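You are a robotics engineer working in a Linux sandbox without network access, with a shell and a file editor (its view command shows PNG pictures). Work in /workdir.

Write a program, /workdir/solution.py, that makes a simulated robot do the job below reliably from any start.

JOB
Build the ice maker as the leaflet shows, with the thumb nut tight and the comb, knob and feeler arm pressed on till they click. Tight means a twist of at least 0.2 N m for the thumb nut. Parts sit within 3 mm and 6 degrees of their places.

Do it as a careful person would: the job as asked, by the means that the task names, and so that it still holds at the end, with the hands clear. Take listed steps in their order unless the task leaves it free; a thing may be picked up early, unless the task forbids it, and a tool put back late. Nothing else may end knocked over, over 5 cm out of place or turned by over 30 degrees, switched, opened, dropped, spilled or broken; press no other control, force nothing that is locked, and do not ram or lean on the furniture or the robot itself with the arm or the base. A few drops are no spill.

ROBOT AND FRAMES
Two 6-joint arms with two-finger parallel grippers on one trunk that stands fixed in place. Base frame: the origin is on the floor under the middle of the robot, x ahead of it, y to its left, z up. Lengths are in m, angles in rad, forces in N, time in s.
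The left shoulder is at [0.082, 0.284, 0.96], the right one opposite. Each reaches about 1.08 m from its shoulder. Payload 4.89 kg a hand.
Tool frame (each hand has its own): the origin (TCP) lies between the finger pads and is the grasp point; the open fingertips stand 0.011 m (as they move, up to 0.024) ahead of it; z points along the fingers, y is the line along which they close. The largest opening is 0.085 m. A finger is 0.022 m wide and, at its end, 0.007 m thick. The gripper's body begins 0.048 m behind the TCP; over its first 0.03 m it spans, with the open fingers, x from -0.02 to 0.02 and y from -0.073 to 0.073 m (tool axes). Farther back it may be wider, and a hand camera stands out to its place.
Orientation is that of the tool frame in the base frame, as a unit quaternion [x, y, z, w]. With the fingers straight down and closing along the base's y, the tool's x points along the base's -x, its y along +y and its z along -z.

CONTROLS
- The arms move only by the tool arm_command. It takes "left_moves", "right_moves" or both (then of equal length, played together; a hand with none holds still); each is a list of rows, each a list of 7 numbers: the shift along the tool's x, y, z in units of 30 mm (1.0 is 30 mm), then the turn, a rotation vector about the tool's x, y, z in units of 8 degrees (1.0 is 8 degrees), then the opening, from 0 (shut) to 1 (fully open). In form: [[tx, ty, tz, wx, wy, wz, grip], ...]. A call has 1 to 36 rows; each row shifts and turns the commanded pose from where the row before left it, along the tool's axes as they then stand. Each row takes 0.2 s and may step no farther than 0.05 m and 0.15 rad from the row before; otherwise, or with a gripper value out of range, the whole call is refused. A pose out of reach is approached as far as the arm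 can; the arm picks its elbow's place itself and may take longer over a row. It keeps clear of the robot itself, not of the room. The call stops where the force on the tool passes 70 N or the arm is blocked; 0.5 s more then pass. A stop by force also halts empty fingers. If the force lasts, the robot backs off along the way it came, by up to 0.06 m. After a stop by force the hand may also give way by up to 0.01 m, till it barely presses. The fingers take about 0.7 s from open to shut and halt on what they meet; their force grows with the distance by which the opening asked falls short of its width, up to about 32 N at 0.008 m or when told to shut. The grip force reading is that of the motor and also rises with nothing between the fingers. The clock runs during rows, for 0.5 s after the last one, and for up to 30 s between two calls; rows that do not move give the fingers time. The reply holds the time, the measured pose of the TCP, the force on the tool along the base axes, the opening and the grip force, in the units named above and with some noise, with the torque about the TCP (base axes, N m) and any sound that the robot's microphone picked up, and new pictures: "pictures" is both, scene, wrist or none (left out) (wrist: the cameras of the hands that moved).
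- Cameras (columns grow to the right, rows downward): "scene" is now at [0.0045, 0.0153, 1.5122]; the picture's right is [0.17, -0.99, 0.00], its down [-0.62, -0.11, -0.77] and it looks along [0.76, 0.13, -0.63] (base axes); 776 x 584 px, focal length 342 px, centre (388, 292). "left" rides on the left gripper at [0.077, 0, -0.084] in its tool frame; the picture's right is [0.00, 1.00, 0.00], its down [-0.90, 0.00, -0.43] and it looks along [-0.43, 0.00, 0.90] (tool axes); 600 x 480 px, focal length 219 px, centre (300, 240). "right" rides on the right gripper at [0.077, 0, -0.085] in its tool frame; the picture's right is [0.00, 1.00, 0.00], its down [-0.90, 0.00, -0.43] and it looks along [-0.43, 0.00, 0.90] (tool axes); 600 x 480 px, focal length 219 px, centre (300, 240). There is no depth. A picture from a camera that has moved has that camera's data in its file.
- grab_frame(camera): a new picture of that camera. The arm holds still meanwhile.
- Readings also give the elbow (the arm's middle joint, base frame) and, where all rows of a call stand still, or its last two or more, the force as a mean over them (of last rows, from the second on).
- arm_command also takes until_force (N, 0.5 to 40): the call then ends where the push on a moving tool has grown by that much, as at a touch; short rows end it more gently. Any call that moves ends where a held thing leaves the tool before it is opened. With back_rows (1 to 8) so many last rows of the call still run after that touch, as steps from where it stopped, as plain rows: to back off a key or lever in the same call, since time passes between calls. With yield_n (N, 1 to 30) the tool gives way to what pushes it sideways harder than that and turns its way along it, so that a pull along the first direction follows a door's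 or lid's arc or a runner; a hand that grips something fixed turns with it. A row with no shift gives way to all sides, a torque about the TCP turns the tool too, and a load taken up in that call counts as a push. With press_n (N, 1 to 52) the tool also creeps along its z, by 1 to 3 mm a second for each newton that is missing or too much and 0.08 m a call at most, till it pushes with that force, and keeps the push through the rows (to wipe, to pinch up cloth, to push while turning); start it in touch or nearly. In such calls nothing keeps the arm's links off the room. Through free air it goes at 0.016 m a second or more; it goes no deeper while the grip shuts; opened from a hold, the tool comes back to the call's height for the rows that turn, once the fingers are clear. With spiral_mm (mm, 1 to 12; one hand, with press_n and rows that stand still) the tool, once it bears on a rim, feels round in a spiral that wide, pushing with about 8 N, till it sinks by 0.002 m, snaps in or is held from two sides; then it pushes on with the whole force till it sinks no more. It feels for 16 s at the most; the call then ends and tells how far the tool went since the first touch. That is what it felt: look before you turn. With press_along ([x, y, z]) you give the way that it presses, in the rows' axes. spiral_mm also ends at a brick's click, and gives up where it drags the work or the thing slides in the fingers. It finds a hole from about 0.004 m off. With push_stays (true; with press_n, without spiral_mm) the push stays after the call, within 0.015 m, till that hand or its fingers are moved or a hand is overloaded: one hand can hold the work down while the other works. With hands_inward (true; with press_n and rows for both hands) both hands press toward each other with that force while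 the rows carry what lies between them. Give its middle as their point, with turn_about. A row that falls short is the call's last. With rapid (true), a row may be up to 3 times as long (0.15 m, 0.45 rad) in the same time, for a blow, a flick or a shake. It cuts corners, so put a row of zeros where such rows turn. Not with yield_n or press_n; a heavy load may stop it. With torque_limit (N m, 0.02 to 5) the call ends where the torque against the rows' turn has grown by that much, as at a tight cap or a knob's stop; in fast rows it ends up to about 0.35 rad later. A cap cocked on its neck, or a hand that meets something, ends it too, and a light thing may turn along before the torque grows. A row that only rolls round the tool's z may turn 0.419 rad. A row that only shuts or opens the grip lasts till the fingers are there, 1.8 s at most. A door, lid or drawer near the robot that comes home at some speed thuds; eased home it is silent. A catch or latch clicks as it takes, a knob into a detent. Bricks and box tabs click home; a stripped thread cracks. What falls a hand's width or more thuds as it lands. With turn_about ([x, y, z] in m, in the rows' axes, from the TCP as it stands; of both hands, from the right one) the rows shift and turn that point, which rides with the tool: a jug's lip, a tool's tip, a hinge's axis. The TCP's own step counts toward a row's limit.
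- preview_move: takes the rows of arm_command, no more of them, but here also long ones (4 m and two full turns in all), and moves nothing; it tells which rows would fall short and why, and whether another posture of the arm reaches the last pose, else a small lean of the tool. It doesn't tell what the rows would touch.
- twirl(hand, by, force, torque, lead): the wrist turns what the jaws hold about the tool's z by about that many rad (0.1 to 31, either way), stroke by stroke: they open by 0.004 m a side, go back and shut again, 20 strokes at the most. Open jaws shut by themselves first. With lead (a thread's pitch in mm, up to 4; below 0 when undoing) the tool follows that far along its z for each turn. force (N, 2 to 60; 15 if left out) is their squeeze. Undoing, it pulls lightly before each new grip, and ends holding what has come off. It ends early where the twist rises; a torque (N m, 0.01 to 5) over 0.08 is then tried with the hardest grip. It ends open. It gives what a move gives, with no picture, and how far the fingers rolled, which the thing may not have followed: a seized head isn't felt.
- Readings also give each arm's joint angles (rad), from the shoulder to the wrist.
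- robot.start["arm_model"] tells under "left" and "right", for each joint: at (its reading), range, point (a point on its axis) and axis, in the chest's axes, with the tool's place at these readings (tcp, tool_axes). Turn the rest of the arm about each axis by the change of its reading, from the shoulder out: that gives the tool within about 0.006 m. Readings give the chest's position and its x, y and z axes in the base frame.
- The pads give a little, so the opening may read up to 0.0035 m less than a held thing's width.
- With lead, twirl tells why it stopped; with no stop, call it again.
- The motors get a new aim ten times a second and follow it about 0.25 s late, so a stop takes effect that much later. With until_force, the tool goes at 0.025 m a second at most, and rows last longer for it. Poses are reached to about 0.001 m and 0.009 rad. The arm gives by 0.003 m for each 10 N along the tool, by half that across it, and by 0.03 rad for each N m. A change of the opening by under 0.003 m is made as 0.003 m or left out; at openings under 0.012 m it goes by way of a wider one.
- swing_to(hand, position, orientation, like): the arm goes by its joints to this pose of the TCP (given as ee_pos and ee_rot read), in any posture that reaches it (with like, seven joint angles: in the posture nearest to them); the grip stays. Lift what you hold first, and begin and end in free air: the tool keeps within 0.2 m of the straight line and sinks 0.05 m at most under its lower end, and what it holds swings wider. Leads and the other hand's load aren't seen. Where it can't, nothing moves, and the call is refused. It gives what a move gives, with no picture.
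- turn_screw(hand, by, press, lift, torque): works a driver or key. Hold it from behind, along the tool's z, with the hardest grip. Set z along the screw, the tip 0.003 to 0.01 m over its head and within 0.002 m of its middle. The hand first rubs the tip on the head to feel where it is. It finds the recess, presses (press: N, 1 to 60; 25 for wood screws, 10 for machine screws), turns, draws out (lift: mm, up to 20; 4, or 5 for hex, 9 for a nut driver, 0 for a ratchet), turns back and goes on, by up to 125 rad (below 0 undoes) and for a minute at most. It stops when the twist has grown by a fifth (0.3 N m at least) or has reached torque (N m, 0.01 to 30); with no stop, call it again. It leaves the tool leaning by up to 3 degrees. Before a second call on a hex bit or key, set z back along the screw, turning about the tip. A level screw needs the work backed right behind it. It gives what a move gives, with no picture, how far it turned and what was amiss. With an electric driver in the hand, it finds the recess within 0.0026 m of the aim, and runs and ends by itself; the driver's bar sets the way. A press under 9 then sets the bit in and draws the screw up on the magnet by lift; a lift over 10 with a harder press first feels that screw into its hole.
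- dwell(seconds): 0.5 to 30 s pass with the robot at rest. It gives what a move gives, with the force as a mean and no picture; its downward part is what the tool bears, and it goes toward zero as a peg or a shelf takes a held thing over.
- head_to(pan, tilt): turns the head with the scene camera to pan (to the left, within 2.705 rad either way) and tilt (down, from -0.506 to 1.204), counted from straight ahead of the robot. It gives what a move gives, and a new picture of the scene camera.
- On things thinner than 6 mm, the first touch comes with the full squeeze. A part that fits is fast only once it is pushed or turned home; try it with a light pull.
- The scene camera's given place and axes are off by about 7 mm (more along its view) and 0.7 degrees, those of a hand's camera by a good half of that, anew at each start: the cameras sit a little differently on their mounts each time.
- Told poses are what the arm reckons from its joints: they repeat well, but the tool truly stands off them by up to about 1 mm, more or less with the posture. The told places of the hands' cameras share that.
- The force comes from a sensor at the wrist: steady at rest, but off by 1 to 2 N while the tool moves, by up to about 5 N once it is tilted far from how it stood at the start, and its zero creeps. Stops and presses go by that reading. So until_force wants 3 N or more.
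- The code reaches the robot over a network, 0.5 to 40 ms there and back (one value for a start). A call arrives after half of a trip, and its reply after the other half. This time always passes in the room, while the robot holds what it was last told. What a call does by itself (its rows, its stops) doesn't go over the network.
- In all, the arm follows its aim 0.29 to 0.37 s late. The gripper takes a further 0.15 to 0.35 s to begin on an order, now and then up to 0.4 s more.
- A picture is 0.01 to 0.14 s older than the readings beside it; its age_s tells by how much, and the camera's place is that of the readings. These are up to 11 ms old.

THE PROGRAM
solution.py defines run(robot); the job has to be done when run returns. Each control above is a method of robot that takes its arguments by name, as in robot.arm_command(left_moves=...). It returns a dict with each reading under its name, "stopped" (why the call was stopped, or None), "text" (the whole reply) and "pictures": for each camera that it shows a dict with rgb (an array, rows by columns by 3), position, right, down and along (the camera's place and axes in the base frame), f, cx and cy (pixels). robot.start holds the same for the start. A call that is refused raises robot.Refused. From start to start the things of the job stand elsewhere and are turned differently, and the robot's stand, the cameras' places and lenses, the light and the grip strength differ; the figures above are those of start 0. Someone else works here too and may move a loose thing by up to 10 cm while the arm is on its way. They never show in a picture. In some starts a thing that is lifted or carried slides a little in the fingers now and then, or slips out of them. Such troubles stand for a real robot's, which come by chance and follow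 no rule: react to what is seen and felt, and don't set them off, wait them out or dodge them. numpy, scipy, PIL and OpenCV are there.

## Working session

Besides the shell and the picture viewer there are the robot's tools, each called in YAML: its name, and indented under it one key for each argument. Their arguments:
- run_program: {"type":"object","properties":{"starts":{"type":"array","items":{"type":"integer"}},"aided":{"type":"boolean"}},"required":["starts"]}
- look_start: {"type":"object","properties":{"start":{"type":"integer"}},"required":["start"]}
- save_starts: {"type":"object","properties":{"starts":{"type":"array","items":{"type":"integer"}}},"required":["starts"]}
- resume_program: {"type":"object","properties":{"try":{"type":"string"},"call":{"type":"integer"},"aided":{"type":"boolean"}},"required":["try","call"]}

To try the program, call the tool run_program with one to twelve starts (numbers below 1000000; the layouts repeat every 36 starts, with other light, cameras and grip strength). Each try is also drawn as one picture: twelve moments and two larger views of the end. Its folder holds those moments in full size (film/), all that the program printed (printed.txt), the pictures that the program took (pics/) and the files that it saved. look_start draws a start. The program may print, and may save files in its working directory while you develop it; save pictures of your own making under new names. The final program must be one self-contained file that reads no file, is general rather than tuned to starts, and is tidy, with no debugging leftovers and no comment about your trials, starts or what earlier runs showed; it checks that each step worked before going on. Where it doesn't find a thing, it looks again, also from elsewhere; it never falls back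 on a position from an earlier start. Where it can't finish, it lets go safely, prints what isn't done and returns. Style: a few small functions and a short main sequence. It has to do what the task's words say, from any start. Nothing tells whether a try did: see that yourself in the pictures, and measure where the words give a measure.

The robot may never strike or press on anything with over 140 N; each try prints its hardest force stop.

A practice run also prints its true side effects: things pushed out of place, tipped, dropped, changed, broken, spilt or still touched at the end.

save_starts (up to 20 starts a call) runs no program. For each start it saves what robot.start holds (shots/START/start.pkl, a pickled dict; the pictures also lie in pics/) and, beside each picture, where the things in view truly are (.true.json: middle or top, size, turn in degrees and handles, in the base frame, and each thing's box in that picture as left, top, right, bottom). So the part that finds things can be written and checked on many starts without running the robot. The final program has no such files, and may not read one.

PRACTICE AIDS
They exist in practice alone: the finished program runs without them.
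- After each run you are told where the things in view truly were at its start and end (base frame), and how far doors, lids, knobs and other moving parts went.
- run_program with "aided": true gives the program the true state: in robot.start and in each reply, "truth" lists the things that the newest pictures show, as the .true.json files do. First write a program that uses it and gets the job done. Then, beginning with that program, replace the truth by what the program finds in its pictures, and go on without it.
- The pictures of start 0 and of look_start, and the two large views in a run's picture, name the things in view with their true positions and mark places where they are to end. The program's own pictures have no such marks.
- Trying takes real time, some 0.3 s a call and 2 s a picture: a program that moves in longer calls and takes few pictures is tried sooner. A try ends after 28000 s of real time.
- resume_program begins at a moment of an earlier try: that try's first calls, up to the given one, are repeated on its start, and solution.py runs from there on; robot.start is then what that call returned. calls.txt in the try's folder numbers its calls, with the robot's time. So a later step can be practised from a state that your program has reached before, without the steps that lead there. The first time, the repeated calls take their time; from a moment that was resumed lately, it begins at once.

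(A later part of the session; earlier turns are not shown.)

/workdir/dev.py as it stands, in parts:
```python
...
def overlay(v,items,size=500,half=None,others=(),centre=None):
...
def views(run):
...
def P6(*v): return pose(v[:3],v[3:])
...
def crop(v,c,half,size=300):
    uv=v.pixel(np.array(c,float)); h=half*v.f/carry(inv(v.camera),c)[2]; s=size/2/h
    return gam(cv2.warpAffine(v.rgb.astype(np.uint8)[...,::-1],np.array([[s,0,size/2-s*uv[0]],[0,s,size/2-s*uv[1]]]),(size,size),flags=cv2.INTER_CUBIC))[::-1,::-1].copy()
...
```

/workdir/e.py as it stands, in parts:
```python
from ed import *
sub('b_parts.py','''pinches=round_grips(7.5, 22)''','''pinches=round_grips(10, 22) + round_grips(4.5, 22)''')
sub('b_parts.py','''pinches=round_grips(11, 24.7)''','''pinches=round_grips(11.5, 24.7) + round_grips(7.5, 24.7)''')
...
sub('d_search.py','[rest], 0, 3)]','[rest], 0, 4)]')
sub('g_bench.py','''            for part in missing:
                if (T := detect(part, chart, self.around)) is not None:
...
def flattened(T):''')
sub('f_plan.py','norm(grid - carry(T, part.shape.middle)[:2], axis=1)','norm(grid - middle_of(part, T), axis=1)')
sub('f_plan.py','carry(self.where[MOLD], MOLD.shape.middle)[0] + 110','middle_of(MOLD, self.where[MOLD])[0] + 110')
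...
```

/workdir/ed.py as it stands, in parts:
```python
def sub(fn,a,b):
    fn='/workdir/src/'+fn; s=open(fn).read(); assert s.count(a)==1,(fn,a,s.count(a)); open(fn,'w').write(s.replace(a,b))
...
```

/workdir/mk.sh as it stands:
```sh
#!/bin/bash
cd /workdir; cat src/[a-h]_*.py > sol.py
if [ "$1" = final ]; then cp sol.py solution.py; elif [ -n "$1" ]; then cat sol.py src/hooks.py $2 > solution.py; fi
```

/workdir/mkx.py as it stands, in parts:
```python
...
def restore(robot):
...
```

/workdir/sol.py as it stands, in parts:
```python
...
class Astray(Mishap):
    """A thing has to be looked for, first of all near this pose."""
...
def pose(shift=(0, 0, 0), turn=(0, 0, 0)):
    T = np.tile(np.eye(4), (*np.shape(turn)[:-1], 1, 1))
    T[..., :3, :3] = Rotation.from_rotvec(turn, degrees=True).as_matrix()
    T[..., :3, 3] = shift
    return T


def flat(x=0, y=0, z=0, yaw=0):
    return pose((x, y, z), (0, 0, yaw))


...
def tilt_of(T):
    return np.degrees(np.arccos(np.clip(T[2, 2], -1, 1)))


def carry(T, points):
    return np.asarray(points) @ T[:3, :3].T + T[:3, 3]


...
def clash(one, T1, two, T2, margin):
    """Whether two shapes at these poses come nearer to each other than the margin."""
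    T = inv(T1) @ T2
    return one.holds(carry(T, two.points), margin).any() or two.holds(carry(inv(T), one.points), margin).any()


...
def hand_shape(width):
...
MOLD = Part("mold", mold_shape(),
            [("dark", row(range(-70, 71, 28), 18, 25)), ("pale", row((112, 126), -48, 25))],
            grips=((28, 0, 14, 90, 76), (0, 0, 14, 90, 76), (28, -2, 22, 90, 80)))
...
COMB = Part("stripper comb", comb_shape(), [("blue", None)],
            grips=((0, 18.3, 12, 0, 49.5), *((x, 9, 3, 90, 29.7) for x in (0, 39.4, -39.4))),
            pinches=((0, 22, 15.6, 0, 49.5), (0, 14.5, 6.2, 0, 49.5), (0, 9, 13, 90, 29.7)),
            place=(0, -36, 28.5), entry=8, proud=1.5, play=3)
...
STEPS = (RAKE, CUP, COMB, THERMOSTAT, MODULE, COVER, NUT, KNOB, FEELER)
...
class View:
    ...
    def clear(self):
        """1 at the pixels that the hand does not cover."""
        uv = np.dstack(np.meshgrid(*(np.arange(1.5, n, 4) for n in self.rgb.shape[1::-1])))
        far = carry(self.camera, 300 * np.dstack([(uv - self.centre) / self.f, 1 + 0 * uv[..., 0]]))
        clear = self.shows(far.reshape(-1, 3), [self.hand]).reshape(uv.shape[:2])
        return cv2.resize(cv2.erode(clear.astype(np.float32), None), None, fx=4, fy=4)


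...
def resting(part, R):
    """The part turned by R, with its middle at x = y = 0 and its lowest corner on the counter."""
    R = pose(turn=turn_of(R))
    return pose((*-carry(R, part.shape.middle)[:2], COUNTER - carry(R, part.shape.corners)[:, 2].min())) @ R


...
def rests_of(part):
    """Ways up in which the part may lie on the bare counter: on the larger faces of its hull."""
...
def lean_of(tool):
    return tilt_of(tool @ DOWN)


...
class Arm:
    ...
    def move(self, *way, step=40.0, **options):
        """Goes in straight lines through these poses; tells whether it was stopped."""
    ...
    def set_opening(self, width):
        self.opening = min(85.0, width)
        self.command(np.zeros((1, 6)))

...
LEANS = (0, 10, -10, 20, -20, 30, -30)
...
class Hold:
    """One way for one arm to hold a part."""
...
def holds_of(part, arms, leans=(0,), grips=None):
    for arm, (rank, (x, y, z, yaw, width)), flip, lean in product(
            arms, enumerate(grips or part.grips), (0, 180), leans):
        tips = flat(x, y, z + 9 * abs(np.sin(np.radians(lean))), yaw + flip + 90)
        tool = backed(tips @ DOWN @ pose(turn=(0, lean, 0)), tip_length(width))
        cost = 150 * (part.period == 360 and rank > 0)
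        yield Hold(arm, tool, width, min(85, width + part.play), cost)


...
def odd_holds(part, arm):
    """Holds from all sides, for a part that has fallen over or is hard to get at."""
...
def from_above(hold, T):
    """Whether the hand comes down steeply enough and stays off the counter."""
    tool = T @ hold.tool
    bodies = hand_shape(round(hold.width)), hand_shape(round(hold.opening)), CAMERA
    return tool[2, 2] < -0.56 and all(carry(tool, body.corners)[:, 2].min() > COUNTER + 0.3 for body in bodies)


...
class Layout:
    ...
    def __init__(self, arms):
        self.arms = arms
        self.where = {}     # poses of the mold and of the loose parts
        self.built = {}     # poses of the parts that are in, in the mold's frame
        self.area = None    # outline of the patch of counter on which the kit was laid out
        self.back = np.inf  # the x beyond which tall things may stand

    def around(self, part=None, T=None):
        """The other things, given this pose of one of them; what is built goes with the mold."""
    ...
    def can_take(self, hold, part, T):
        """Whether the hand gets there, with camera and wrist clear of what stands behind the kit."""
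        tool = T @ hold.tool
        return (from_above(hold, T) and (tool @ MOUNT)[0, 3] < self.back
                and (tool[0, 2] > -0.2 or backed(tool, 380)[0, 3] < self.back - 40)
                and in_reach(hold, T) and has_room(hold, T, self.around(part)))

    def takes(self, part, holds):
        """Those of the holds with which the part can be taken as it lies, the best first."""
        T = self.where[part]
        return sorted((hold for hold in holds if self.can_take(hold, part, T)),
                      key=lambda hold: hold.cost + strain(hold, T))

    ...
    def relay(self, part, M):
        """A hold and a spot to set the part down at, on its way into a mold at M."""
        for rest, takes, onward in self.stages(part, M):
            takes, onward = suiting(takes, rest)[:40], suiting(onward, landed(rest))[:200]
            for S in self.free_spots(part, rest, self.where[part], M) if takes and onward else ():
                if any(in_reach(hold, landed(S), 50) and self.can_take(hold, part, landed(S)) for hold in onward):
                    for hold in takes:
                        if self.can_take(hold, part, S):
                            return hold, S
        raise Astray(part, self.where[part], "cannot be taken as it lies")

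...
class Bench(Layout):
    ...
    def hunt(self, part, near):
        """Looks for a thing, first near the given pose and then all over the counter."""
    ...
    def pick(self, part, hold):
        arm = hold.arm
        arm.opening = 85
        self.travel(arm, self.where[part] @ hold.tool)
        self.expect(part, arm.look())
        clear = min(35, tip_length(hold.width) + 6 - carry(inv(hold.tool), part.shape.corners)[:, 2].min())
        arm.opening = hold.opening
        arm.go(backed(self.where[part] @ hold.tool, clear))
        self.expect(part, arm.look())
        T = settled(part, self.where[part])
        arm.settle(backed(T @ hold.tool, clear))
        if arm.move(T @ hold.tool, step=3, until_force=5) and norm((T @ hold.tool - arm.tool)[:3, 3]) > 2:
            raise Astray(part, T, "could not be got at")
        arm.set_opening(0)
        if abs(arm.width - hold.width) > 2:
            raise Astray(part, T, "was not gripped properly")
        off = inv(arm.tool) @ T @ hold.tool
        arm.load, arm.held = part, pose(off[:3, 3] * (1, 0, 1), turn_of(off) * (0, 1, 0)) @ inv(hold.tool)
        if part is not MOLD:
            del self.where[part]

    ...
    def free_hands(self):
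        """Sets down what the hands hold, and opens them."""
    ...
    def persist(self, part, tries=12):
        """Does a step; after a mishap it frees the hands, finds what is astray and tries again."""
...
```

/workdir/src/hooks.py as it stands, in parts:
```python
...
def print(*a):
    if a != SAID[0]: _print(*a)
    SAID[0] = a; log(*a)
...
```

View /workdir/runs/030_start112/film.png

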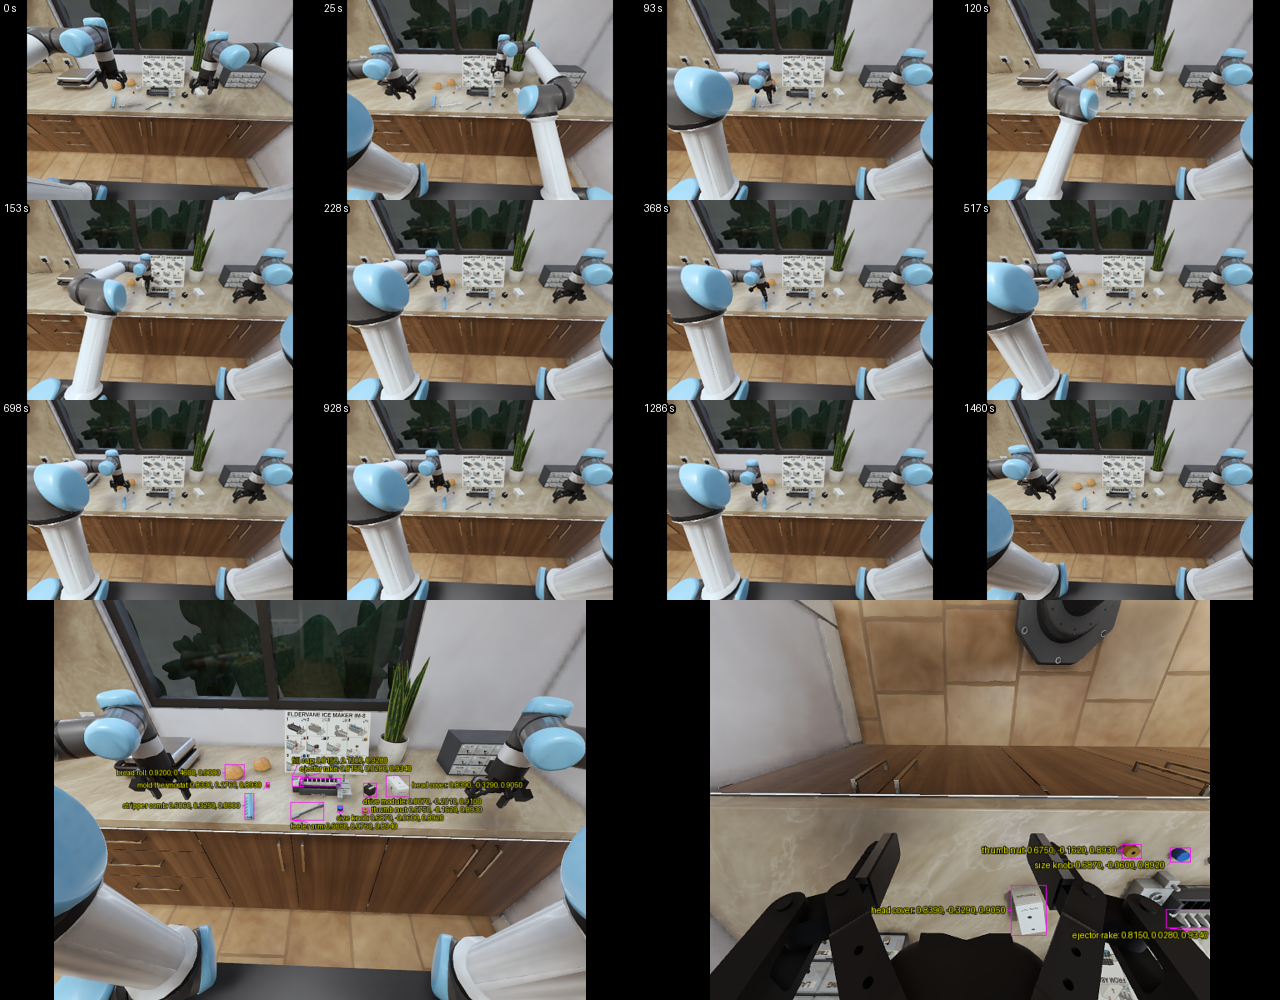

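```bash
cd /workdir; sed -n '132,146p;176,200p;229,243p;277,293p' runs/030_start112/log.txt | cut -c1-230; grep -c "could not be got" runs/030_start112/log.txt; grep "==pick.*comb" runs/030_start112/log.txt | cut -c1-160
```

```text
==pick 66 stripper comb ('left', 0, array([  -0.  ,   18.3 ,   32.73, -127.28,  127.28,    0.  ]))
    67 l 165.7 [ 700.8  432.5 1009.5] [ -0.    0.  103.2] w84.8/0 F [0.4 0.  0.3] T [0.01, 0.05, 0.01]  
    68 l 166.6 [ 700.8  432.3 1009.4] [ -0.    0.  103.1] w84.8/0 F [0.2 0.  0.2] T [0.01, 0.02, 0.01]  
  view 21
 sight stripper comb 0.88 d [-0.08  0.6   0.12 -0.03 -0.    0.01] [706.03 415.36 885.04  -0.01  -0.01  13.02]
    69 l 168.0 [702.1 433.4 928.7] [ -0.    0.  103.1] w52.8/0 F [-0.2  0.7  0.8] T [-0.1, -0.04, 0.02]  
    70 l 168.9 [702.  433.3 928.7] [ -0.    0.  103.1] w52.8/0 F [-0.1  0.6  0.7] T [-0.09, -0.02, 0.02]  
  view 22
 detect stripper comb 0
Trouble: the stripper comb is not where it was.
==free_hands 70
    71 l 171.5 [702.  433.3 928.7] [ -0.    0.  103.1] w60.8/0 F [0.  0.5 0.9] T [-0.08, 0.0, 0.01]  
    72 l 173.4 [ 701.9  433.3 1009.1] [ -0.    0.  103.1] w60.8/0 F [ 0.2  0.3 -0.1] T [-0.05, 0.03, -0.01]  
    73 l 175.0 [ 702.   433.2 1009.2] [ -0.    0.  103.1] w84.8/0 F [ 0.1  0.3 -0.2] T [-0.06, 0.02, -0.01]  
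    74 r 175.9 [ 519.2 -479.8 1078.3] [ 0.2 -0.5  0.1] w85.3/0 F [-0.1 -0.5  0.8] T [0.05, -0.02, -0.01]  
==shift 92 stripper comb [814.88  34.48 885.06   0.     0.03 -89.99]
==pick 92 stripper comb ('left', 0, array([  -0.  ,    7.93,   34.45, -110.4 , -110.4 ,  -29.58]))
    93 l 279.8 [ 676.9  355.1 1009. ] [ -8.2  -2.6 -73.1] w84.8/0 F [0.1 0.4 0.1] T [-0.08, 0.0, -0.02]  
    94 l 280.7 [ 677.   355.  1008.9] [ -8.2  -2.6 -73. ] w84.8/0 F [ 0.4  0.2 -0.3] T [-0.05, 0.04, -0.02]  
  view 29
 sight stripper comb 0.89 d [-0.28 -0.32 -0.2   0.03  0.09 -0.11] [688.94 314.24 888.96 -38.37  -5.77  16.15]
    95 l 282.1 [679.1 342.9 928.9] [ -8.2  -2.7 -73.5] w52.8/0 F [0.2 0.7 0.3] T [-0.11, 0.03, 0.0]  
    96 l 283.0 [679.2 343.  928.9] [ -8.1  -2.8 -73.4] w52.8/0 F [0.1 0.6 0.2] T [-0.1, 0.02, 0.0]  
  view 30
 sight stripper comb 0.82 d [ 0.14  0.15  0.06  0.02 -0.08  0.12] [689.02 314.42 888.92 -38.34  -5.81  16.3 ]
    97 l 284.0 [680.6 344.2 929.2] [ -8.2  -2.4 -73. ] w52.8/0 F [-0.1  0.5 -0.1] T [-0.1, -0.02, 0.0]  
    98 l 284.9 [680.6 344.2 929.2] [ -8.2  -2.4 -73. ] w52.8/0 F [-0.2  0.4 -0.2] T [-0.08, -0.04, 0.01]  
    99 l 285.8 [679.4 343.1 929.1] [ -8.1  -2.8 -73.1] w52.8/0 F [0.3 0.9 0.1] T [-0.15, 0.05, -0.02]  
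    100 l 286.7 [680.4 343.  929.4] [ -8.1  -2.8 -73.1] w52.8/0 F [ 0.   1.1 -0.1] T [-0.19, -0.01, -0.01]  
    101 l 287.6 [680.6 344.2 928.3] [ -8.7  -2.5 -72.9] w52.8/0 F [-0.3  1.   0.1] T [-0.16, -0.03, 0.0]  
    102 l 288.6 [679.4 343.2 929.5] [ -8.2  -2.4 -73. ] w52.8/0 F [0.1 1.  0.1] T [-0.17, 0.02, -0.01]  
    103 l 289.5 [679.9 343.9 929. ] [ -8.1  -2.9 -73. ] w52.8/0 F [-0.2  0.9 -0.4] T [-0.16, -0.04, 0.0]  
    104 l 291.4 [680.5 341.2 918. ] [ -8.3  -2.7 -73.1] w52.8/0 F [0.2 1.6 0.9] T [-0.22, 0.01, -0.01] stopped in row 7 (left hand): the force on the tool changed by as much as was asked; the commanded pose now li 
Trouble: the stripper comb could not be got at.
==free_hands 104
    105 l 293.1 [680.5 341.2 918. ] [ -8.3  -2.7 -73.1] w60.8/0 F [0.  1.1 0.4] T [-0.18, 0.0, 0.0]  
    106 l 295.2 [ 676.1  355.  1008.2] [ -8.3  -2.7 -73.1] w60.8/0 F [-0.2  0.5  0.1] T [-0.09, -0.03, -0.02]  
    107 l 296.5 [ 676.1  355.  1008.3] [ -8.3  -2.7 -73.1] w84.8/0 F [0.  0.8 0. ] T [-0.14, 0.01, -0.02]  
    108 r 297.4 [ 519.2 -479.8 1078.3] [ 0.2 -0.5  0.1] w85.3/0 F [-0.2 -0.2  0.7] T [0.01, -0.03, -0.01]  
==hunt 108 stripper comb [689.02 314.42 888.92 -38.34  -5.81  16.3 ]
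==shift 126 stripper comb [814.88  34.48 885.06   0.     0.03 -89.99]
==pick 126 stripper comb ('left', 0, array([  -0.  ,    7.93,   34.45, -110.4 , -110.4 ,  -29.58]))
    127 l 400.6 [ 676.5  355.  1008.8] [ -8.5  -2.6 -73. ] w84.8/0 F [0.1 0.2 0.4] T [-0.04, 0.0, -0.01]  
    128 l 401.5 [ 676.5  355.  1008.8] [ -8.5  -2.6 -72.9] w84.8/0 F [0.3 0.1 0.4] T [-0.02, 0.02, -0.01]  
  view 37
 sight stripper comb 0.89 d [-0.29 -0.2  -0.08  0.03  0.1  -0.12] [688.91 314.21 889.08 -38.32  -5.76  16.14]
    129 l 402.9 [680.2 344.1 929.9] [ -7.9  -2.7 -73.5] w52.8/0 F [0.2 0.5 0.6] T [-0.08, 0.02, 0.01]  
    130 l 403.8 [680.1 343.9 929.3] [ -8.   -2.8 -73.5] w52.8/0 F [0.3 0.6 0.4] T [-0.1, 0.04, 0.0]  
  view 38
 sight stripper comb 0.82 d [ 0.08  0.12 -0.05  0.02 -0.17  0.22] [688.96 314.29 888.96 -38.29  -5.85  16.41]
    131 l 404.8 [679.4 343.1 928.7] [ -8.2  -2.5 -72.5] w52.8/0 F [-0.1  0.2 -0.1] T [-0.06, -0.01, 0.01]  
    132 l 405.7 [679.7 343.4 928.9] [ -8.2  -2.5 -72.5] w52.8/0 F [-0.2  0.2 -0.1] T [-0.06, -0.03, 0.01]  
    133 l 407.8 [681.  342.  917.3] [ -8.2  -2.6 -73.1] w53.3/0 F [0.2 0.4 1.2] T [-0.04, -0.02, 0.01] stopped in row 7 (left hand): the force on the tool changed by as much as was asked; the commanded pose now li 
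Trouble: the stripper comb could not be got at.
==free_hands 133
==shift 155 stripper comb [814.88  34.48 885.06   0.     0.03 -89.99]
==pick 155 stripper comb ('left', 0, array([  -0.  ,    7.93,   34.45, -110.4 , -110.4 ,  -29.58]))
    156 l 517.4 [ 676.2  354.6 1008.5] [ -8.4  -2.9 -73. ] w85.3/0 F [0.5 0.1 0.8] T [-0.03, 0.06, -0.02]  
    157 l 518.3 [ 676.2  354.7 1008.5] [ -8.7  -2.9 -73. ] w85.3/0 F [0.5 0.  0.5] T [-0.01, 0.07, -0.01]  
  view 45
 sight stripper comb 0.89 d [-0.38  0.25  0.18  0.03  0.13 -0.18] [688.74 314.55 889.15 -38.35  -5.69  16.1 ]
    158 l 519.7 [679.9 343.9 929.2] [ -8.1  -2.4 -73. ] w53.3/0 F [-0.1  0.4  0.3] T [-0.07, -0.01, 0.0]  
    159 l 520.6 [679.7 344.1 929.2] [ -8.1  -2.4 -73. ] w53.3/0 F [0.  0.5 0.8] T [-0.07, 0.01, 0.0]  
  view 46
 sight stripper comb 0.81 d [ 0.04 -0.3  -0.12  0.02 -0.11  0.12] [688.86 314.27 889.24 -38.33  -5.75  16.25]
    160 l 521.6 [679.7 344.1 929.2] [ -8.1  -2.3 -73.4] w53.3/0 F [-0.4  0.4  0.7] T [-0.06, -0.06, 0.01]  
    161 l 522.5 [679.6 343.  928.9] [ -8.1  -2.9 -73. ] w53.3/0 F [-0.3  0.9  0.6] T [-0.13, -0.04, 0.0]  
    162 l 523.5 [680.6 343.1 930. ] [ -8.1  -2.9 -73. ] w53.3/0 F [-0.4  0.1  0.4] T [-0.02, -0.05, 0.01]  
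    163 l 524.4 [679.8 343.3 928.8] [ -8.6  -2.3 -73.4] w53.3/0 F [-0.3  0.7  0.5] T [-0.09, -0.04, 0.0]  
    164 l 526.3 [680.4 341.6 917.5] [ -8.2  -2.4 -73. ] w53.3/0 F [-0.7  0.5  1.3] T [-0.08, -0.06, 0.01] stopped in row 6 (left hand): the force on the tool changed by as much as was asked; the commanded pose now li 
Trouble: the stripper comb could not be got at.
==free_hands 164
12
==pick 66 stripper comb ('left', 0, array([  -0.  ,   18.3 ,   32.73, -127.28,  127.28,    0.  ]))
==pick 92 stripper comb ('left', 0, array([  -0.  ,    7.93,   34.45, -110.4 , -110.4 ,  -29.58]))
==pick 126 stripper comb ('left', 0, array([  -0.  ,    7.93,   34.45, -110.4 , -110.4 ,  -29.58]))
==pick 155 stripper comb ('left', 0, array([  -0.  ,    7.93,   34.45, -110.4 , -110.4 ,  -29.58]))
==pick 186 stripper comb ('left', 0, array([  -0.  ,    7.93,   34.45, -110.4 , -110.4 ,  -29.58]))
==pick 214 stripper comb ('left', 0, array([  -0.  ,    7.93,   34.45, -110.4 , -110.4 ,  -29.58]))
==pick 242 stripper comb ('left', 0, array([  -0.  ,    7.93,   34.45, -110.4 , -110.4 ,  -29.58]))
==pick 270 stripper comb ('left', 0, array([  -0.  ,    7.93,   34.45, -110.4 , -110.4 ,  -29.58]))
==pick 298 stripper comb ('left', 0, array([  -0.  ,    7.93,   34.45, -110.4 , -110.4 ,  -29.58]))
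==pick 326 stripper comb ('left', 0, array([  -0.  ,    7.93,   34.45, -110.4 , -110.4 ,  -29.58]))
==pick 354 stripper comb ('left', 0, array([  -0.  ,    7.93,   34.45, -110.4 , -110.4 ,  -29.58]))
==pick 383 stripper comb ('left', 0, array([  -0.  ,    7.93,   34.45, -110.4 , -110.4 ,  -29.58]))
```

```bash
cd /workdir; cat dev.py | head -120; ls runs/030_start112 runs/030_start112/pics | head -40
```

```text
import sol as S, pickle, cv2, numpy as np, glob, time
from sol import *
from sheet import tile,gam
np.set_printoptions(suppress=True,linewidth=200,precision=2)
LAY=pickle.load(open('/workdir/layouts.pkl','rb'))
NAMES={'mold':('ice mold',(-13.3,10.6)),'ejector rake':('ejector rake',(-6.5,0)),'fill cup':('fill cup',(-7,0)),'stripper comb':('stripper comb',(0,-9)),'thermostat':('mold thermostat',(0,0)),'drive module':('drive module',(4.5,0)),'head cover':('head cover',(0,0)),'thumb nut':('thumb nut',(0,0)),'size knob':('size knob',(0,0)),'feeler arm':('feeler arm',(66,0))}
def truth(start):
    L=LAY[start%36]; out={}
    for p in (MOLD,)+STEPS:
        n,o=NAMES[p.name]; t=L['things'].get(n) if p is not MOLD else dict(centre=L['mold'],yaw=-90)
        if t: out[p]=flat(t['centre'][0]*1e3,t['centre'][1]*1e3,885,t['yaw'])@flat(*o)
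    return out
def ov(start):
    P=pickle.load(open(f'/workdir/data/ov/{start}.pkl','rb')); V=[]; M={}
    for i,p in enumerate(P):
        p['rgb']=cv2.imdecode(p['rgb'],1)
        if i%5==0: M[p['side']]=calibrate(p)
        else: V.append(View(p,p['tcp']*1e3,M[p['side']],85))
    return V,M
STARTS=[37, 39, 41, 42, 48, 51, 56, 60, 63, 65, 67, 70]
def overlay(v,items,size=500,half=None,others=(),centre=None):
    E=[v.across(*e) for e in (v.edges_of(s,T,[o for o in list(items)+list(others) if o[0] is not s]) for s,T in items) if len(e[0])]
    if not E: return np.zeros((size,size,3),np.uint8)
    uv=np.vstack([e[0] for e in E]); n=np.vstack([e[1] for e in E]); u0=E[0][0]
    c=(u0.min(0)+u0.max(0))/2 if centre is None else v.pixel(np.array(centre)); h=half or np.ptp(u0,axis=0).max()/2+10; s=size/2/h
    im=gam(cv2.warpAffine(v.rgb.astype(np.uint8)[...,::-1],np.array([[s,0,size/2-s*c[0]],[0,s,size/2-s*c[1]]]),(size,size),flags=cv2.INTER_CUBIC))
    off,g=v.nearest_edge(uv,n,1.5)
    for q,o,gg in zip((uv-c)*s+size/2,off,g): cv2.circle(im,tuple((q*16).round().astype(int).tolist()),14,(0,255,0) if abs(o)<.6 and gg>3 else (0,0,255),-1,cv2.LINE_AA,4)
    return im[::-1,::-1].copy()
def err(A,B):
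    D=inv(A)@B; return np.r_[D[:3,3],turn_of(D)]
def views(run):
    V=[]
    for fn in sorted(glob.glob(f'/workdir/runs/{run}/views*.pkl')):
        f=open(fn,'rb')
        while True:
            try: p,tcp,m,w=pickle.load(f)
            except EOFError: break
            p['rgb']=cv2.imdecode(p['rgb'],1); V.append(View(p,tcp,m,w))
    return V
PN={p.name:p for p in (MOLD,)+STEPS}
def state(run,call):
    S_=pickle.load(open(f'/workdir/runs/{run}/state.pkl','rb')); s=S_[max(k for k in S_ if k<=call)]
    L=Layout([]); L.where={PN[k]:T for k,T in s['where'].items()}; L.built={PN[k]:T for k,T in s['built'].items()}; return L
def helds(run,kind='held'):
    f=open(f'/workdir/runs/{run}/{kind}.pkl','rb'); out=[]
    while True:
        try: n,name,b4,aft,th=pickle.load(f)
        except EOFError: return out
        out.append((n,PN[name],b4,aft,[(PN[k].shape,T) for k,T in th]))
def P6(*v): return pose(v[:3],v[3:])
def thaw(d):
    v=View.__new__(View); v.rgb=cv2.imdecode(d['rgb'],1).astype(np.float32); v.f=d['f']; v.centre=d['centre']; v.tool=d['tool']; v.camera=d['camera']; v.hand=hand_shape(d['width']),v.tool; return v
def freeze(v): return dict(rgb=cv2.imencode('.png',v.rgb.astype(np.uint8))[1],f=v.f,centre=v.centre,tool=v.tool,camera=v.camera,width=[k for k in range(86) if hand_shape(k) is v.hand[0]][0])
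def crop(v,c,half,size=300):
    uv=v.pixel(np.array(c,float)); h=half*v.f/carry(inv(v.camera),c)[2]; s=size/2/h
    return gam(cv2.warpAffine(v.rgb.astype(np.uint8)[...,::-1],np.array([[s,0,size/2-s*uv[0]],[0,s,size/2-s*uv[1]]]),(size,size),flags=cv2.INTER_CUBIC))[::-1,::-1].copy()
def drops(): return sum((pickle.load(open('/workdir/data/drops%s.pkl'%k,'rb')) for k in 'AB'),[])
def nearest_twin(part, T, like):
    yaw = yaw_of(inv(T) @ like)
    return T @ flat(yaw=part.period * round(yaw / part.period) if part.period else yaw)
def falls():
    out=[]
    for run in sorted(glob.glob('/workdir/runs/02[89]_start*')):
        for d in pickle.load(open(run+'/drops.pkl','rb')):
            d['run']=run.split('/')[-1]; d['t']=[t for t in d['truth'] if t][-1]; d['c']=np.array(d['t']['centre'])*1e3; d['P']=PN[d['part']]
            d['others']=[(PN[k].shape,T) for k,T in d['others']]; out.append(d)
    return out
_RAW={}
def fall_views(d):
    if d['run'] not in _RAW:
        _RAW.clear(); L=[]
        for fn in sorted(glob.glob(f"/workdir/runs/{d['run']}/views*.pkl")):
            f=open(fn,'rb')
            while True:
                try: L.append(pickle.load(f))
                except EOFError: break
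        _RAW[d['run']]=L
    V=[]
    for p,tcp,m,w in _RAW[d['run']][d['views']:d['views']+6]:
        p=dict(p); p['rgb']=cv2.imdecode(p['rgb'],1); V.append(View(p,tcp,m,w))
    return V[:3],V[3:]
runs/030_start112:
calls.txt
film
film.png
held.pkl
log.txt
pics
printed.txt
sight.pkl
solution.py
state.pkl
views0.pkl
views1.pkl

runs/030_start112/pics:
000_left.json
000_left.png
000_right.json
000_right.png
000_scene.json
000_scene.png
004_left.json
004_left.png
006_left.json
006_left.png
009_left.json
009_left.png
013_right.json
013_right.png
015_right.json
015_right.png
018_right.json
018_right.png
022_left.json
022_left.png
025_left.json
025_left.png
034_left.json
034_left.png
037_left.json
```

```bash
cd /workdir; cat > t1.py <<'E'
from dev import *
V=views('030_start112')
T=P6(689.02,314.42,888.92,-38.34,-5.81,16.3)
ims=[crop(V[21],(700,380,890),130,400),crop(V[22],(700,380,890),130,400),overlay(V[26],[(COMB.shape,T)],400),overlay(V[27],[(COMB.shape,T)],400),overlay(V[29],[(COMB.shape,T)],400),overlay(V[30],[(COMB.shape,T)],400)]
cv2.imwrite('t1.png',np.vstack([np.hstack(ims[:3]),np.hstack(ims[3:])]))
print(carry(T,COMB.shape.corners)[:,2].min(), tilt_of(T))
tool=T@P6(0,7.93,34.45,-110.4,-110.4,-29.58); print(tool[:3,3])
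for w in (52,50): print(carry(tool,hand_shape(w).corners)[:,2].min())
E
python t1.py; grep -m1 "stopped in row 7" runs/030_start112/calls.txt | head -3; sed -n '100,112p' runs/030_start112/calls.txt | cut -c1-300
```

```text
885.1197599674188 38.64084056221728
[680.9  340.91 910.88]
889.0873294424588
888.7351301171199
100 286.7 s arm_command
101 287.6 s arm_command
102 288.6 s arm_command
103 289.5 s arm_command
104 291.4 s arm_command
105 293.1 s arm_command
106 295.2 s arm_command
107 296.5 s arm_command
108 297.4 s arm_command
109 301.2 s arm_command
110 302.1 s arm_command
111 303.0 s arm_command
112 306.3 s arm_command
```

View /workdir/t1.png

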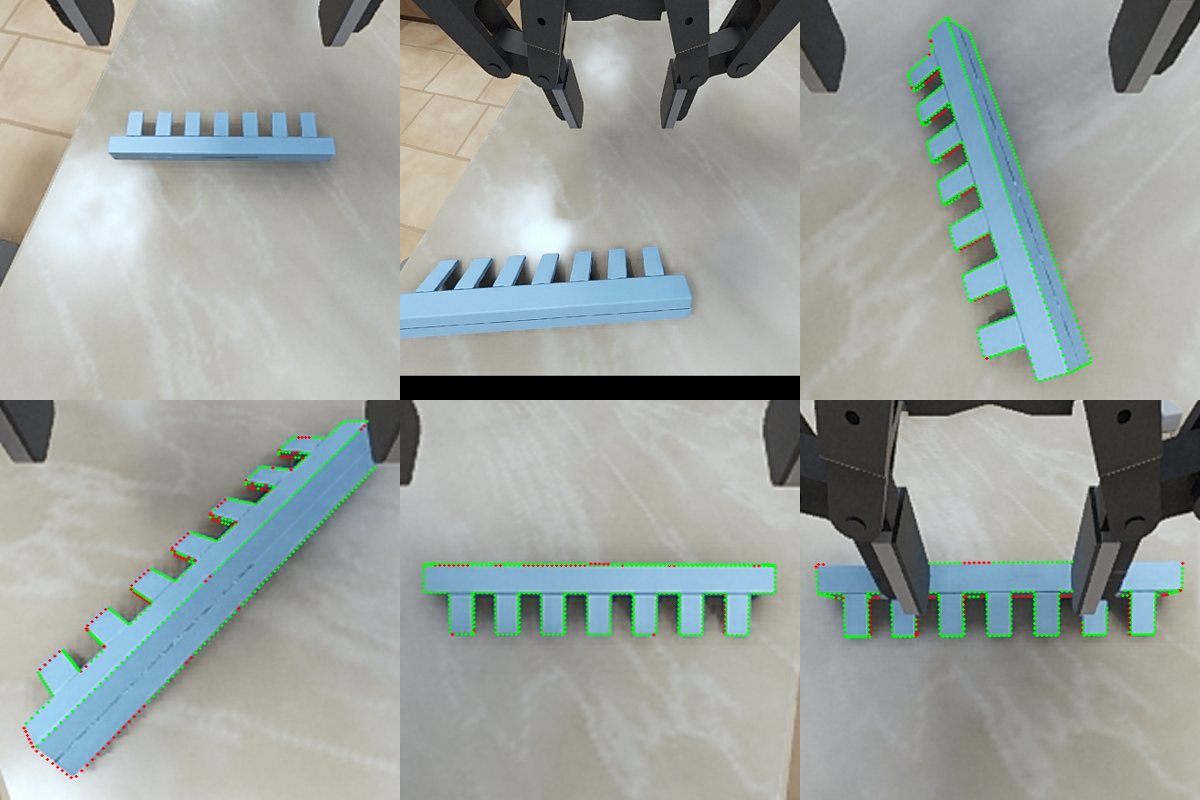

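```bash
cd /workdir; cat ed.py; cat q15.py; cat > t2.py <<'E'
from dev import *
for part in (MOLD,)+STEPS:
    out=[]
    for g in part.grips[:3]:
        row_=[]
        for lean in LEANS:
            h=next(holds_of(part,[None],(lean,),[g]))
            m=[m for m in (-1,-.5,0,.3,.5,1,1.5,2) if not clash(hand_shape(round(h.opening)),h.tool,part.shape,np.eye(4),m)]
            row_.append(m[-1] if m else None)
        print(part.name,g,row_)
E
python t2.py
```

```text
def sub(fn,a,b):
    fn='/workdir/src/'+fn; s=open(fn).read(); assert s.count(a)==1,(fn,a,s.count(a)); open(fn,'w').write(s.replace(a,b))
def cut(fn,a,b,new):
    fn='/workdir/src/'+fn; s=open(fn).read(); i=s.index(a); j=s.index(b,i) if b else len(s); open(fn,'w').write(s[:i]+new+s[j:])
import sol2, sys; sys.modules['sol']=sol2
from dev import *
class R: start=pickle.load(open('shots/0/start.pkl','rb'))
arms=[Arm(R,s) for s in ('left','right')]
def plan(L,p):
    out=[]
    try:
        for _ in range(4):
            if not L.direct_way(p):
                h,S_=L.relay(p,L.where[MOLD]); out.append('%s c%d w%.0f %.0f>%.0f t%.0f'%(h.arm.side[0],h.cost,h.width,lean_of(L.where[p]@h.tool),lean_of(S_@h.tool),tilt_of(S_))); L.where[p]=landed(S_)
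        out.append('OK' if L.direct_way(p) else 'NO')
    except Mishap as e: out.append('FAIL')
    return out
if __name__=='__main__':
  K=Layout(arms); K.where=truth(0); K.mark_area()
  for p,tilt,side in eval(sys.argv[1]):
    for yaw in range(0,360,int(sys.argv[2])):
        L=Layout(arms); L.area,L.back=K.area,K.back; L.where={MOLD:K.where[MOLD],p:flat(720,-150,0,yaw)@resting(p,pose(turn=(tilt,0,0))@flat(yaw=side))}
        t0=time.time(); print(p.name,tilt,side,yaw,plan(L,p),'%.0fs'%(time.time()-t0),flush=True)
mold (28, 0, 14, 90, 76) [-1, 2, None, 2, None, 1, None]
mold (0, 0, 14, 90, 76) [2, 2, 2, 2, 2, None, None]
mold (28, -2, 22, 90, 80) [-1, 2, None, 2, None, 2, None]
ejector rake (0, 0, 3, 90, 12) [2, 2, 2, 2, 2, 2, 2]
ejector rake (39.4, 0, 3, 90, 12) [2, 2, 2, 2, 2, 2, 2]
ejector rake (-39.4, 0, 3, 90, 12) [2, 2, 2, 2, 2, 2, 2]
fill cup (0, 0, 23, 90, 38) [2, 2, 2, 2, 2, 2, 2]
stripper comb (0, 18.3, 12, 0, 49.5) [1, 1, 0.3, 1, -0.5, 1, -1]
stripper comb (0, 9, 3, 90, 29.7) [1.5, 1.5, 1.5, 1.5, 1.5, 1.5, 1.5]
stripper comb (39.4, 9, 3, 90, 29.7) [1.5, 1.5, 1.5, 1.5, 1.5, 1.5, 1.5]
thermostat (0, 0, 7, 0, 15.7) [2, 2, 2, 2, 2, 2, 2]
thermostat (0, 0, 7, 15, 15.7) [2, 2, 2, 2, 2, 2, 2]
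thermostat (0, 0, 7, 30, 15.7) [2, 2, 2, 2, 2, 2, 2]
drive module (0, 0, 25.5, 0, 36) [2, 2, 2, 2, 2, 2, 1.5]
drive module (2, 0, 12, 90, 39.6) [2, 2, 2, 2, 2, 2, 2]
head cover (0, 0, 23, 0, 54) [2, 2, 2, 2, 2, 2, 2]
head cover (0, 25, 23, 0, 54) [2, 2, 2, 2, 2, 2, 2]
head cover (0, -25, 23, 0, 54) [2, 2, 2, 2, 2, 2, 2]
thumb nut (0, 0, 4, 0, 24.7) [2, 2, 2, 2, 2, 2, 2]
thumb nut (0, 0, 4, 15, 24.7) [2, 2, 2, 2, 2, 2, 2]
thumb nut (0, 0, 4, 30, 24.7) [2, 2, 2, 2, 2, 2, 2]
size knob (0, 0, 3.5, 0, 22) [2, 2, 2, 2, 2, 2, 2]
size knob (0, 0, 3.5, 15, 22) [2, 2, 2, 2, 2, 2, 2]
size knob (0, 0, 3.5, 30, 22) [2, 2, 2, 2, 2, 2, 2]
feeler arm (-29, 0, 2.5, 90, 5.6) [2, 2, 2, 2, 2, 2, 1.5]
feeler arm (-70, 0, 2.5, 90, 5.6) [2, 2, 2, 2, 2, 2, 2]
```

```bash
cd /workdir; python - <<'E'
from ed import *
sub('f_plan.py','''        cost = 150 * (part.period == 360 and rank > 0)
        yield Hold(arm, tool, width, min(85, width + part.play), cost)
''','''        opening = min(85, width + part.play)
        if not (lean and clash(hand_shape(round(opening)), tool, part.shape, np.eye(4), 0.5)):
            yield Hold(arm, tool, width, opening, 150 * (part.period == 360 and rank > 0))
''')
sub('f_plan.py','''        self.back = np.inf  # the x beyond which tall things may stand
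''','''        self.back = np.inf  # the x beyond which tall things may stand
        self.misses = []    # tool poses at which a grip has failed
''')
sub('f_plan.py','''        T = self.where[part]
        return sorted((hold for hold in holds if self.can_take(hold, part, T)),
''','''        T = self.where[part]
        return sorted((hold for hold in holds if self.can_take(hold, part, T) and not self.missed(T @ hold.tool)),
''')
sub('f_plan.py','''    def takes(self, part, holds):''','''    def missed(self, tool):
        offs = (inv(miss) @ tool for miss in self.misses)
        return any(norm(off[:3, 3]) < 3 and abs(off.diagonal()).min() > 0.98 for off in offs)

    def takes(self, part, holds):''')
sub('f_plan.py','''        raise Astray(part, self.where[part], "cannot be taken as it lies")''','''        self.misses.clear()
        raise Astray(part, self.where[part], "cannot be taken as it lies")''')
sub('g_bench.py','''        if arm.move(T @ hold.tool, step=3, until_force=5) and norm((T @ hold.tool - arm.tool)[:3, 3]) > 2:
            raise Astray(part, T, "could not be got at")
        arm.set_opening(0)
        if abs(arm.width - hold.width) > 2:
            raise Astray(part, T, "was not gripped properly")
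''','''        blocked = arm.move(T @ hold.tool, step=3, until_force=5) and norm((T @ hold.tool - arm.tool)[:3, 3]) > 2
        if not blocked:
            arm.set_opening(0)
        if blocked or abs(arm.width - hold.width) > 2:
            self.misses.append(T @ hold.tool)
            raise Astray(part, T, "could not be gripped properly")
''')
E
./mk.sh; cp sol.py sol2.py; OMP_NUM_THREADS=1 timeout 500 python q15.py "[(COMB,38.6,180)]" 45
```

```text
stripper comb 38.6 180 0 ['FAIL'] 1s
stripper comb 38.6 180 45 ['FAIL'] 0s
stripper comb 38.6 180 90 ['FAIL'] 0s
stripper comb 38.6 180 135 ['FAIL'] 0s
stripper comb 38.6 180 180 ['FAIL'] 0s
stripper comb 38.6 180 225 ['FAIL'] 0s
stripper comb 38.6 180 270 ['FAIL'] 0s
stripper comb 38.6 180 315 ['FAIL'] 0s
```

```bash
cd /workdir; cat > t3.py <<'E'
from dev import *
import dataclasses
rest=resting(COMB,pose(turn=(39,0,0))@flat(yaw=180)); up=resting(COMB,np.eye(4))
print([ (round(tilt_of(r)),round(np.degrees(np.arctan2(*r[2,:2])))) for r in rests_of(COMB)])
for y,z in product((14,16,18,19,20,21,22),(15.6,)):
    P=dataclasses.replace(COMB,pinches=((0,y,z,0,49.5),))
    H=[h for h in odd_holds(P,None)[::2] if from_above(h,rest) and from_above(h,up)]
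    out=[]
    for h in H:
        tips=carry(h.tool,[(-11,0,20.7),(11,0,20.7)])
        ys=np.linspace(5.9,23.8,180); L=carry(inv(h.tool),np.c_[0*ys,ys,15.6+0*ys]); n=((abs(L[:,0])<11)&(L[:,2]<20.7)).sum()/10
        out.append((h.cost,round(lean_of(rest@h.tool)),round(lean_of(up@h.tool)),n,round(carry(rest@h.tool,hand_shape(50).corners)[:,2].min()-885,1)))
    print(y,z,out)
E
python t3.py
```

```text
[(39, -180), (180, 0), (90, 0), (0, 0), (90, -180)]
14 15.6 [(434, 1, 40, np.float64(7.0), np.float64(5.1)), (434, 9, 30, np.float64(7.4), np.float64(2.1))]
16 15.6 [(434, 1, 40, np.float64(7.0), np.float64(3.8)), (434, 9, 30, np.float64(7.4), np.float64(0.9))]
18 15.6 [(434, 1, 40, np.float64(7.0), np.float64(2.5))]
19 15.6 [(434, 1, 40, np.float64(7.0), np.float64(1.9))]
20 15.6 [(434, 1, 40, np.float64(7.0), np.float64(1.3))]
21 15.6 [(434, 1, 40, np.float64(6.8), np.float64(0.7))]
22 15.6 []
```

```bash
cd /workdir; python - <<'E'
from ed import *
sub('b_parts.py','pinches=((0, 22, 15.6, 0, 49.5), (0, 14.5, 6.2, 0, 49.5), (0, 9, 13, 90, 29.7)),','pinches=((0, 22, 15.6, 0, 49.5), (0, 18, 15.6, 0, 49.5), (0, 14.5, 6.2, 0, 49.5), (0, 9, 13, 90, 29.7)),')
E
./mk.sh dev empty.py; cp sol.py sol2.py; (OMP_NUM_THREADS=1 timeout 500 python q15.py "[(COMB,38.6,180)]" 45 &  OMP_NUM_THREADS=1 timeout 560 python dry.py > dry2.txt 2>&1; wait); diff <(sed 's/ [0-9]*s$//' dry.txt) <(sed 's/ [0-9]*s$//' dry2.txt)
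```

```text
stripper comb 38.6 180 0 ['r c434 w50 1>40 t0', 'OK'] 1s
stripper comb 38.6 180 45 ['r c434 w50 1>40 t0', 'OK'] 0s
stripper comb 38.6 180 90 ['r c434 w50 1>40 t0', 'OK'] 0s
stripper comb 38.6 180 135 ['r c434 w50 1>40 t0', 'OK'] 0s
stripper comb 38.6 180 180 ['r c434 w50 1>40 t0', 'OK'] 0s
stripper comb 38.6 180 225 ['r c434 w50 1>40 t0', 'OK'] 0s
stripper comb 38.6 180 270 ['r c434 w50 1>40 t0', 'OK'] 0s
stripper comb 38.6 180 315 ['r c434 w50 1>40 t0', 'OK'] 0s
```

run_program:
  starts: [112,108]
  aided: true

```text
start 112: the program ran to its end; ended at 659 s after 259 calls; force stops 0; side effects: none; picture: runs/031_start112/film.png
truly, at the start (base frame, m): ejector rake middle [0.667, 0.265, 0.9], turned 105.0 degrees; fill cup middle [0.894, 0.243, 0.908], turned 45.0 degrees; mold thermostat middle [0.833, 0.276, 0.893], turned 53.0 degrees; drive module middle [0.807, -0.201, 0.91], turned 128.0 degrees; head cover middle [0.839, -0.329, 0.905], turned -74.0 degrees; stripper comb middle [0.704, 0.424, 0.893], turned 13.0 degrees; thumb nut middle [0.675, -0.162, 0.893], turned 159.0 degrees; size knob middle [0.687, -0.06, 0.892], turned -59.0 degrees; feeler arm middle [0.665, 0.076, 0.894], turned -56.0 degrees
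truly, at the end (base frame, m): ejector rake middle [0.817, 0.028, 0.934], turned -93.0 degrees; fill cup middle [0.822, 0.129, 0.928], turned -93.0 degrees; mold thermostat middle [0.776, -0.081, 0.919], turned 86.0 degrees; drive module middle [0.816, -0.081, 0.936], turned -93.0 degrees; head cover middle [0.812, -0.082, 0.931], turned -93.0 degrees; stripper comb middle [0.791, 0.035, 0.922], turned -93.0 degrees; thumb nut middle [0.85, -0.084, 0.96], turned 134.0 degrees; size knob middle [0.804, -0.085, 0.959], turned -59.0 degrees; feeler arm middle [0.749, 0.007, 0.92], turned -93.0 degrees; bread roll middle [0.92, 0.46, 0.908]
truly, parts that move: sandwich press switch turns from -7 (shut) to 7 (open) degrees: -7 at the start, -7 to -7 on the way, -7 at the end; relay drawer slides from 0 (shut) to 110 (open) mm: 0 at the start, 0 to 0 on the way, 0 at the end; door switch drawer slides from 0 (shut) to 110 (open) mm: 0 at the start, 0 to 0 on the way, 0 at the end; union drawer slides from 0 (shut) to 110 (open) mm: 0 at the start, 0 to 0 on the way, 0 at the end; overload drawer slides from 0 (shut) to 110 (open) mm: -0 at the start, -0 to -0 on the way, -0 at the end; o-ring drawer slides from 0 (shut) to 110 (open) mm: 0 at the start, 0 to 0 on the way, 0 at the end

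start 108: the program ran to its end; ended at 647 s after 260 calls; force stops 0; side effects: none; picture: runs/031_start108/film.png
truly, at the start (base frame, m): ejector rake middle [0.716, 0.377, 0.9], turned 158.0 degrees; fill cup middle [0.637, 0.038, 0.908], turned 102.0 degrees; mold thermostat middle [0.841, 0.333, 0.893], turned 44.0 degrees; drive module middle [0.853, -0.095, 0.91], turned 21.0 degrees; head cover middle [0.781, -0.27, 0.905], turned -66.0 degrees; stripper comb middle [0.718, 0.553, 0.893], turned -129.0 degrees; thumb nut middle [0.659, -0.107, 0.893], turned 66.0 degrees; size knob middle [0.76, -0.059, 0.892], turned -51.0 degrees; feeler arm middle [0.663, 0.17, 0.894], turned -92.0 degrees; ice mold middle [0.774, 0.12, 0.926], turned -90.0 degrees
truly, at the end (base frame, m): ejector rake middle [0.779, 0.125, 0.934], turned -87.0 degrees; fill cup middle [0.774, 0.226, 0.928], turned -87.0 degrees; head cover middle [0.784, 0.015, 0.931], turned -87.0 degrees; stripper comb middle [0.753, 0.13, 0.922], turned -87.0 degrees; thumb nut middle [0.823, 0.017, 0.96], turned 54.0 degrees; size knob middle [0.777, 0.012, 0.959], turned -115.0 degrees; feeler arm middle [0.714, 0.098, 0.92], turned -87.0 degrees; bread roll middle [0.87, 0.56, 0.908]; start relay middle [0.943, -0.552, 1.025], turned -90.0 degrees; door switch middle [0.939, -0.554, 0.966], turned -89.0 degrees
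truly, parts that move: relay drawer slides from 0 (shut) to 110 (open) mm: 0 at the start, 0 to 0 on the way, 0 at the end; door switch drawer slides from 0 (shut) to 110 (open) mm: 0 at the start, 0 to 0 on the way, 0 at the end; union drawer slides from 0 (shut) to 110 (open) mm: 0 at the start, 0 to 0 on the way, 0 at the end; overload drawer slides from 0 (shut) to 110 (open) mm: -0 at the start, -0 to -0 on the way, -0 at the end
```

```bash
cd /workdir; cat mkx.py; ls x*.py; cat x2.py 2>/dev/null | head -30
```

```text
# python mkx.py RUN CALL file.py : dev solution that restores the state saved at/before CALL
import sys,pickle,base64,os
run,call,fn=sys.argv[1],int(sys.argv[2]),sys.argv[3]
S=pickle.load(open(f'/workdir/runs/{run}/state.pkl','rb')); k=max(k for k in S if k<=call); print('state of call',k)
os.system('./mk.sh dev empty.py')
open('solution.py','a').write('''
import base64
SAVED=pickle.loads(base64.b64decode(%r)); PN={p.name:p for p in (MOLD,*STEPS)}
def restore(robot):
    arms=[]
    for side,(mount,opening,load,held) in zip(('left','right'),SAVED['arms']):
        globals()['calibrate']=lambda p,m=mount:m
        robot.start.setdefault('pictures',{}); robot.start['pictures'].setdefault(side,None)
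        a=Arm(robot,side); a.opening=opening if load else max(opening,a.width); a.load=PN.get(load); a.held=held; arms.append(a)
    b=Bench(arms); b.where={PN[k]:T for k,T in SAVED['where'].items()}; b.built={PN[k]:T for k,T in SAVED['built'].items()}
    b.area=ConvexHull(SAVED['area']); b.back=SAVED['back']; NCALL[0]=%d
    return b
'''%(base64.b64encode(pickle.dumps(S[k])),call)+open(fn).read())
x1.py
x2.py
x3.py
x4.py
# drop survey: let each part fall once and record how it lies
import zlib
TN={'ejector rake':('ejector rake',(-6.5,0)),'fill cup':('fill cup',(-7,0)),'stripper comb':('stripper comb',(0,-9)),'thermostat':('mold thermostat',(0,0)),'drive module':('drive module',(4.5,0)),'head cover':('head cover',(0,0)),'thumb nut':('thumb nut',(0,0)),'size knob':('size knob',(0,0)),'feeler arm':('feeler arm',(66,0))}
def thing(r,name):
    t=r['truth']; t=t['things'] if isinstance(t,dict) else t
    return next((x for x in t if x['name']==name),None)
def drop_moving(arm,goal,rng):
    rows=[]; cmd=arm.command
    arm.command=lambda r,**k:(rows.extend(r),{'stopped':None})[1]
    arm.move(goal); del arm.command
    k=int(rng.integers(len(rows))); w=arm.width
    rows=[[*map(float,r),0 if i<k else (w+4)/85] for i,r in enumerate(rows)][:36]
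    arm.note(arm.robot.arm_command(**{arm.side+'_moves':rows}))
def run(robot):
    b=Bench([Arm(robot,s) for s in ('left','right')]); b.survey(); rng=np.random.default_rng(zlib.crc32(robot.start['pictures']['left']['rgb'].tobytes())); rec=[]
    for part in STEPS:
      try:
        def get():
            b.make_room()
            if not b.direct_way(part): b.shift(part,b.where[MOLD])
            h,seat=b.direct_way(part); b.pick(part,h); return h.arm,seat
        arm,seat=b.persist(get); stage=rng.choice(['move','high','low'],p=[.4,.35,.25]); goal=b.where[MOLD]@seat
        arm.go(*arm.way_up())
        if stage=='move': drop_moving(arm,arm.lifted(goal@inv(arm.held)),rng)
        else:
            b.travel(arm,goal@inv(arm.held))
            if stage=='low': b.sight(MOLD,b.measure(arm)); goal=b.where[MOLD]@seat; arm.go(raised(goal,part.entry+5)@inv(arm.held),step=15)
        arm.load,arm.held=None,np.eye(4); arm.set_opening(arm.width+4); arm.go(*arm.way_up()); arm.set_opening(85)
        arm.go(raised(arm.tool,30) if arm.reaches(raised(arm.tool,30)) else arm.tool)
        t=thing(arm.command(np.zeros((1,6)),pictures='both'),TN[part.name][0])
```

```bash
cd /workdir; cat > r1.py <<'E'
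def run(robot):
    b=restore(robot); b.free_hands(); b.hunt(COMB,b.where[COMB])
    for part in (COMB,): b.persist(part)
E
python mkx.py 030_start112 70 r1.py
```

```text
state of call 70
```

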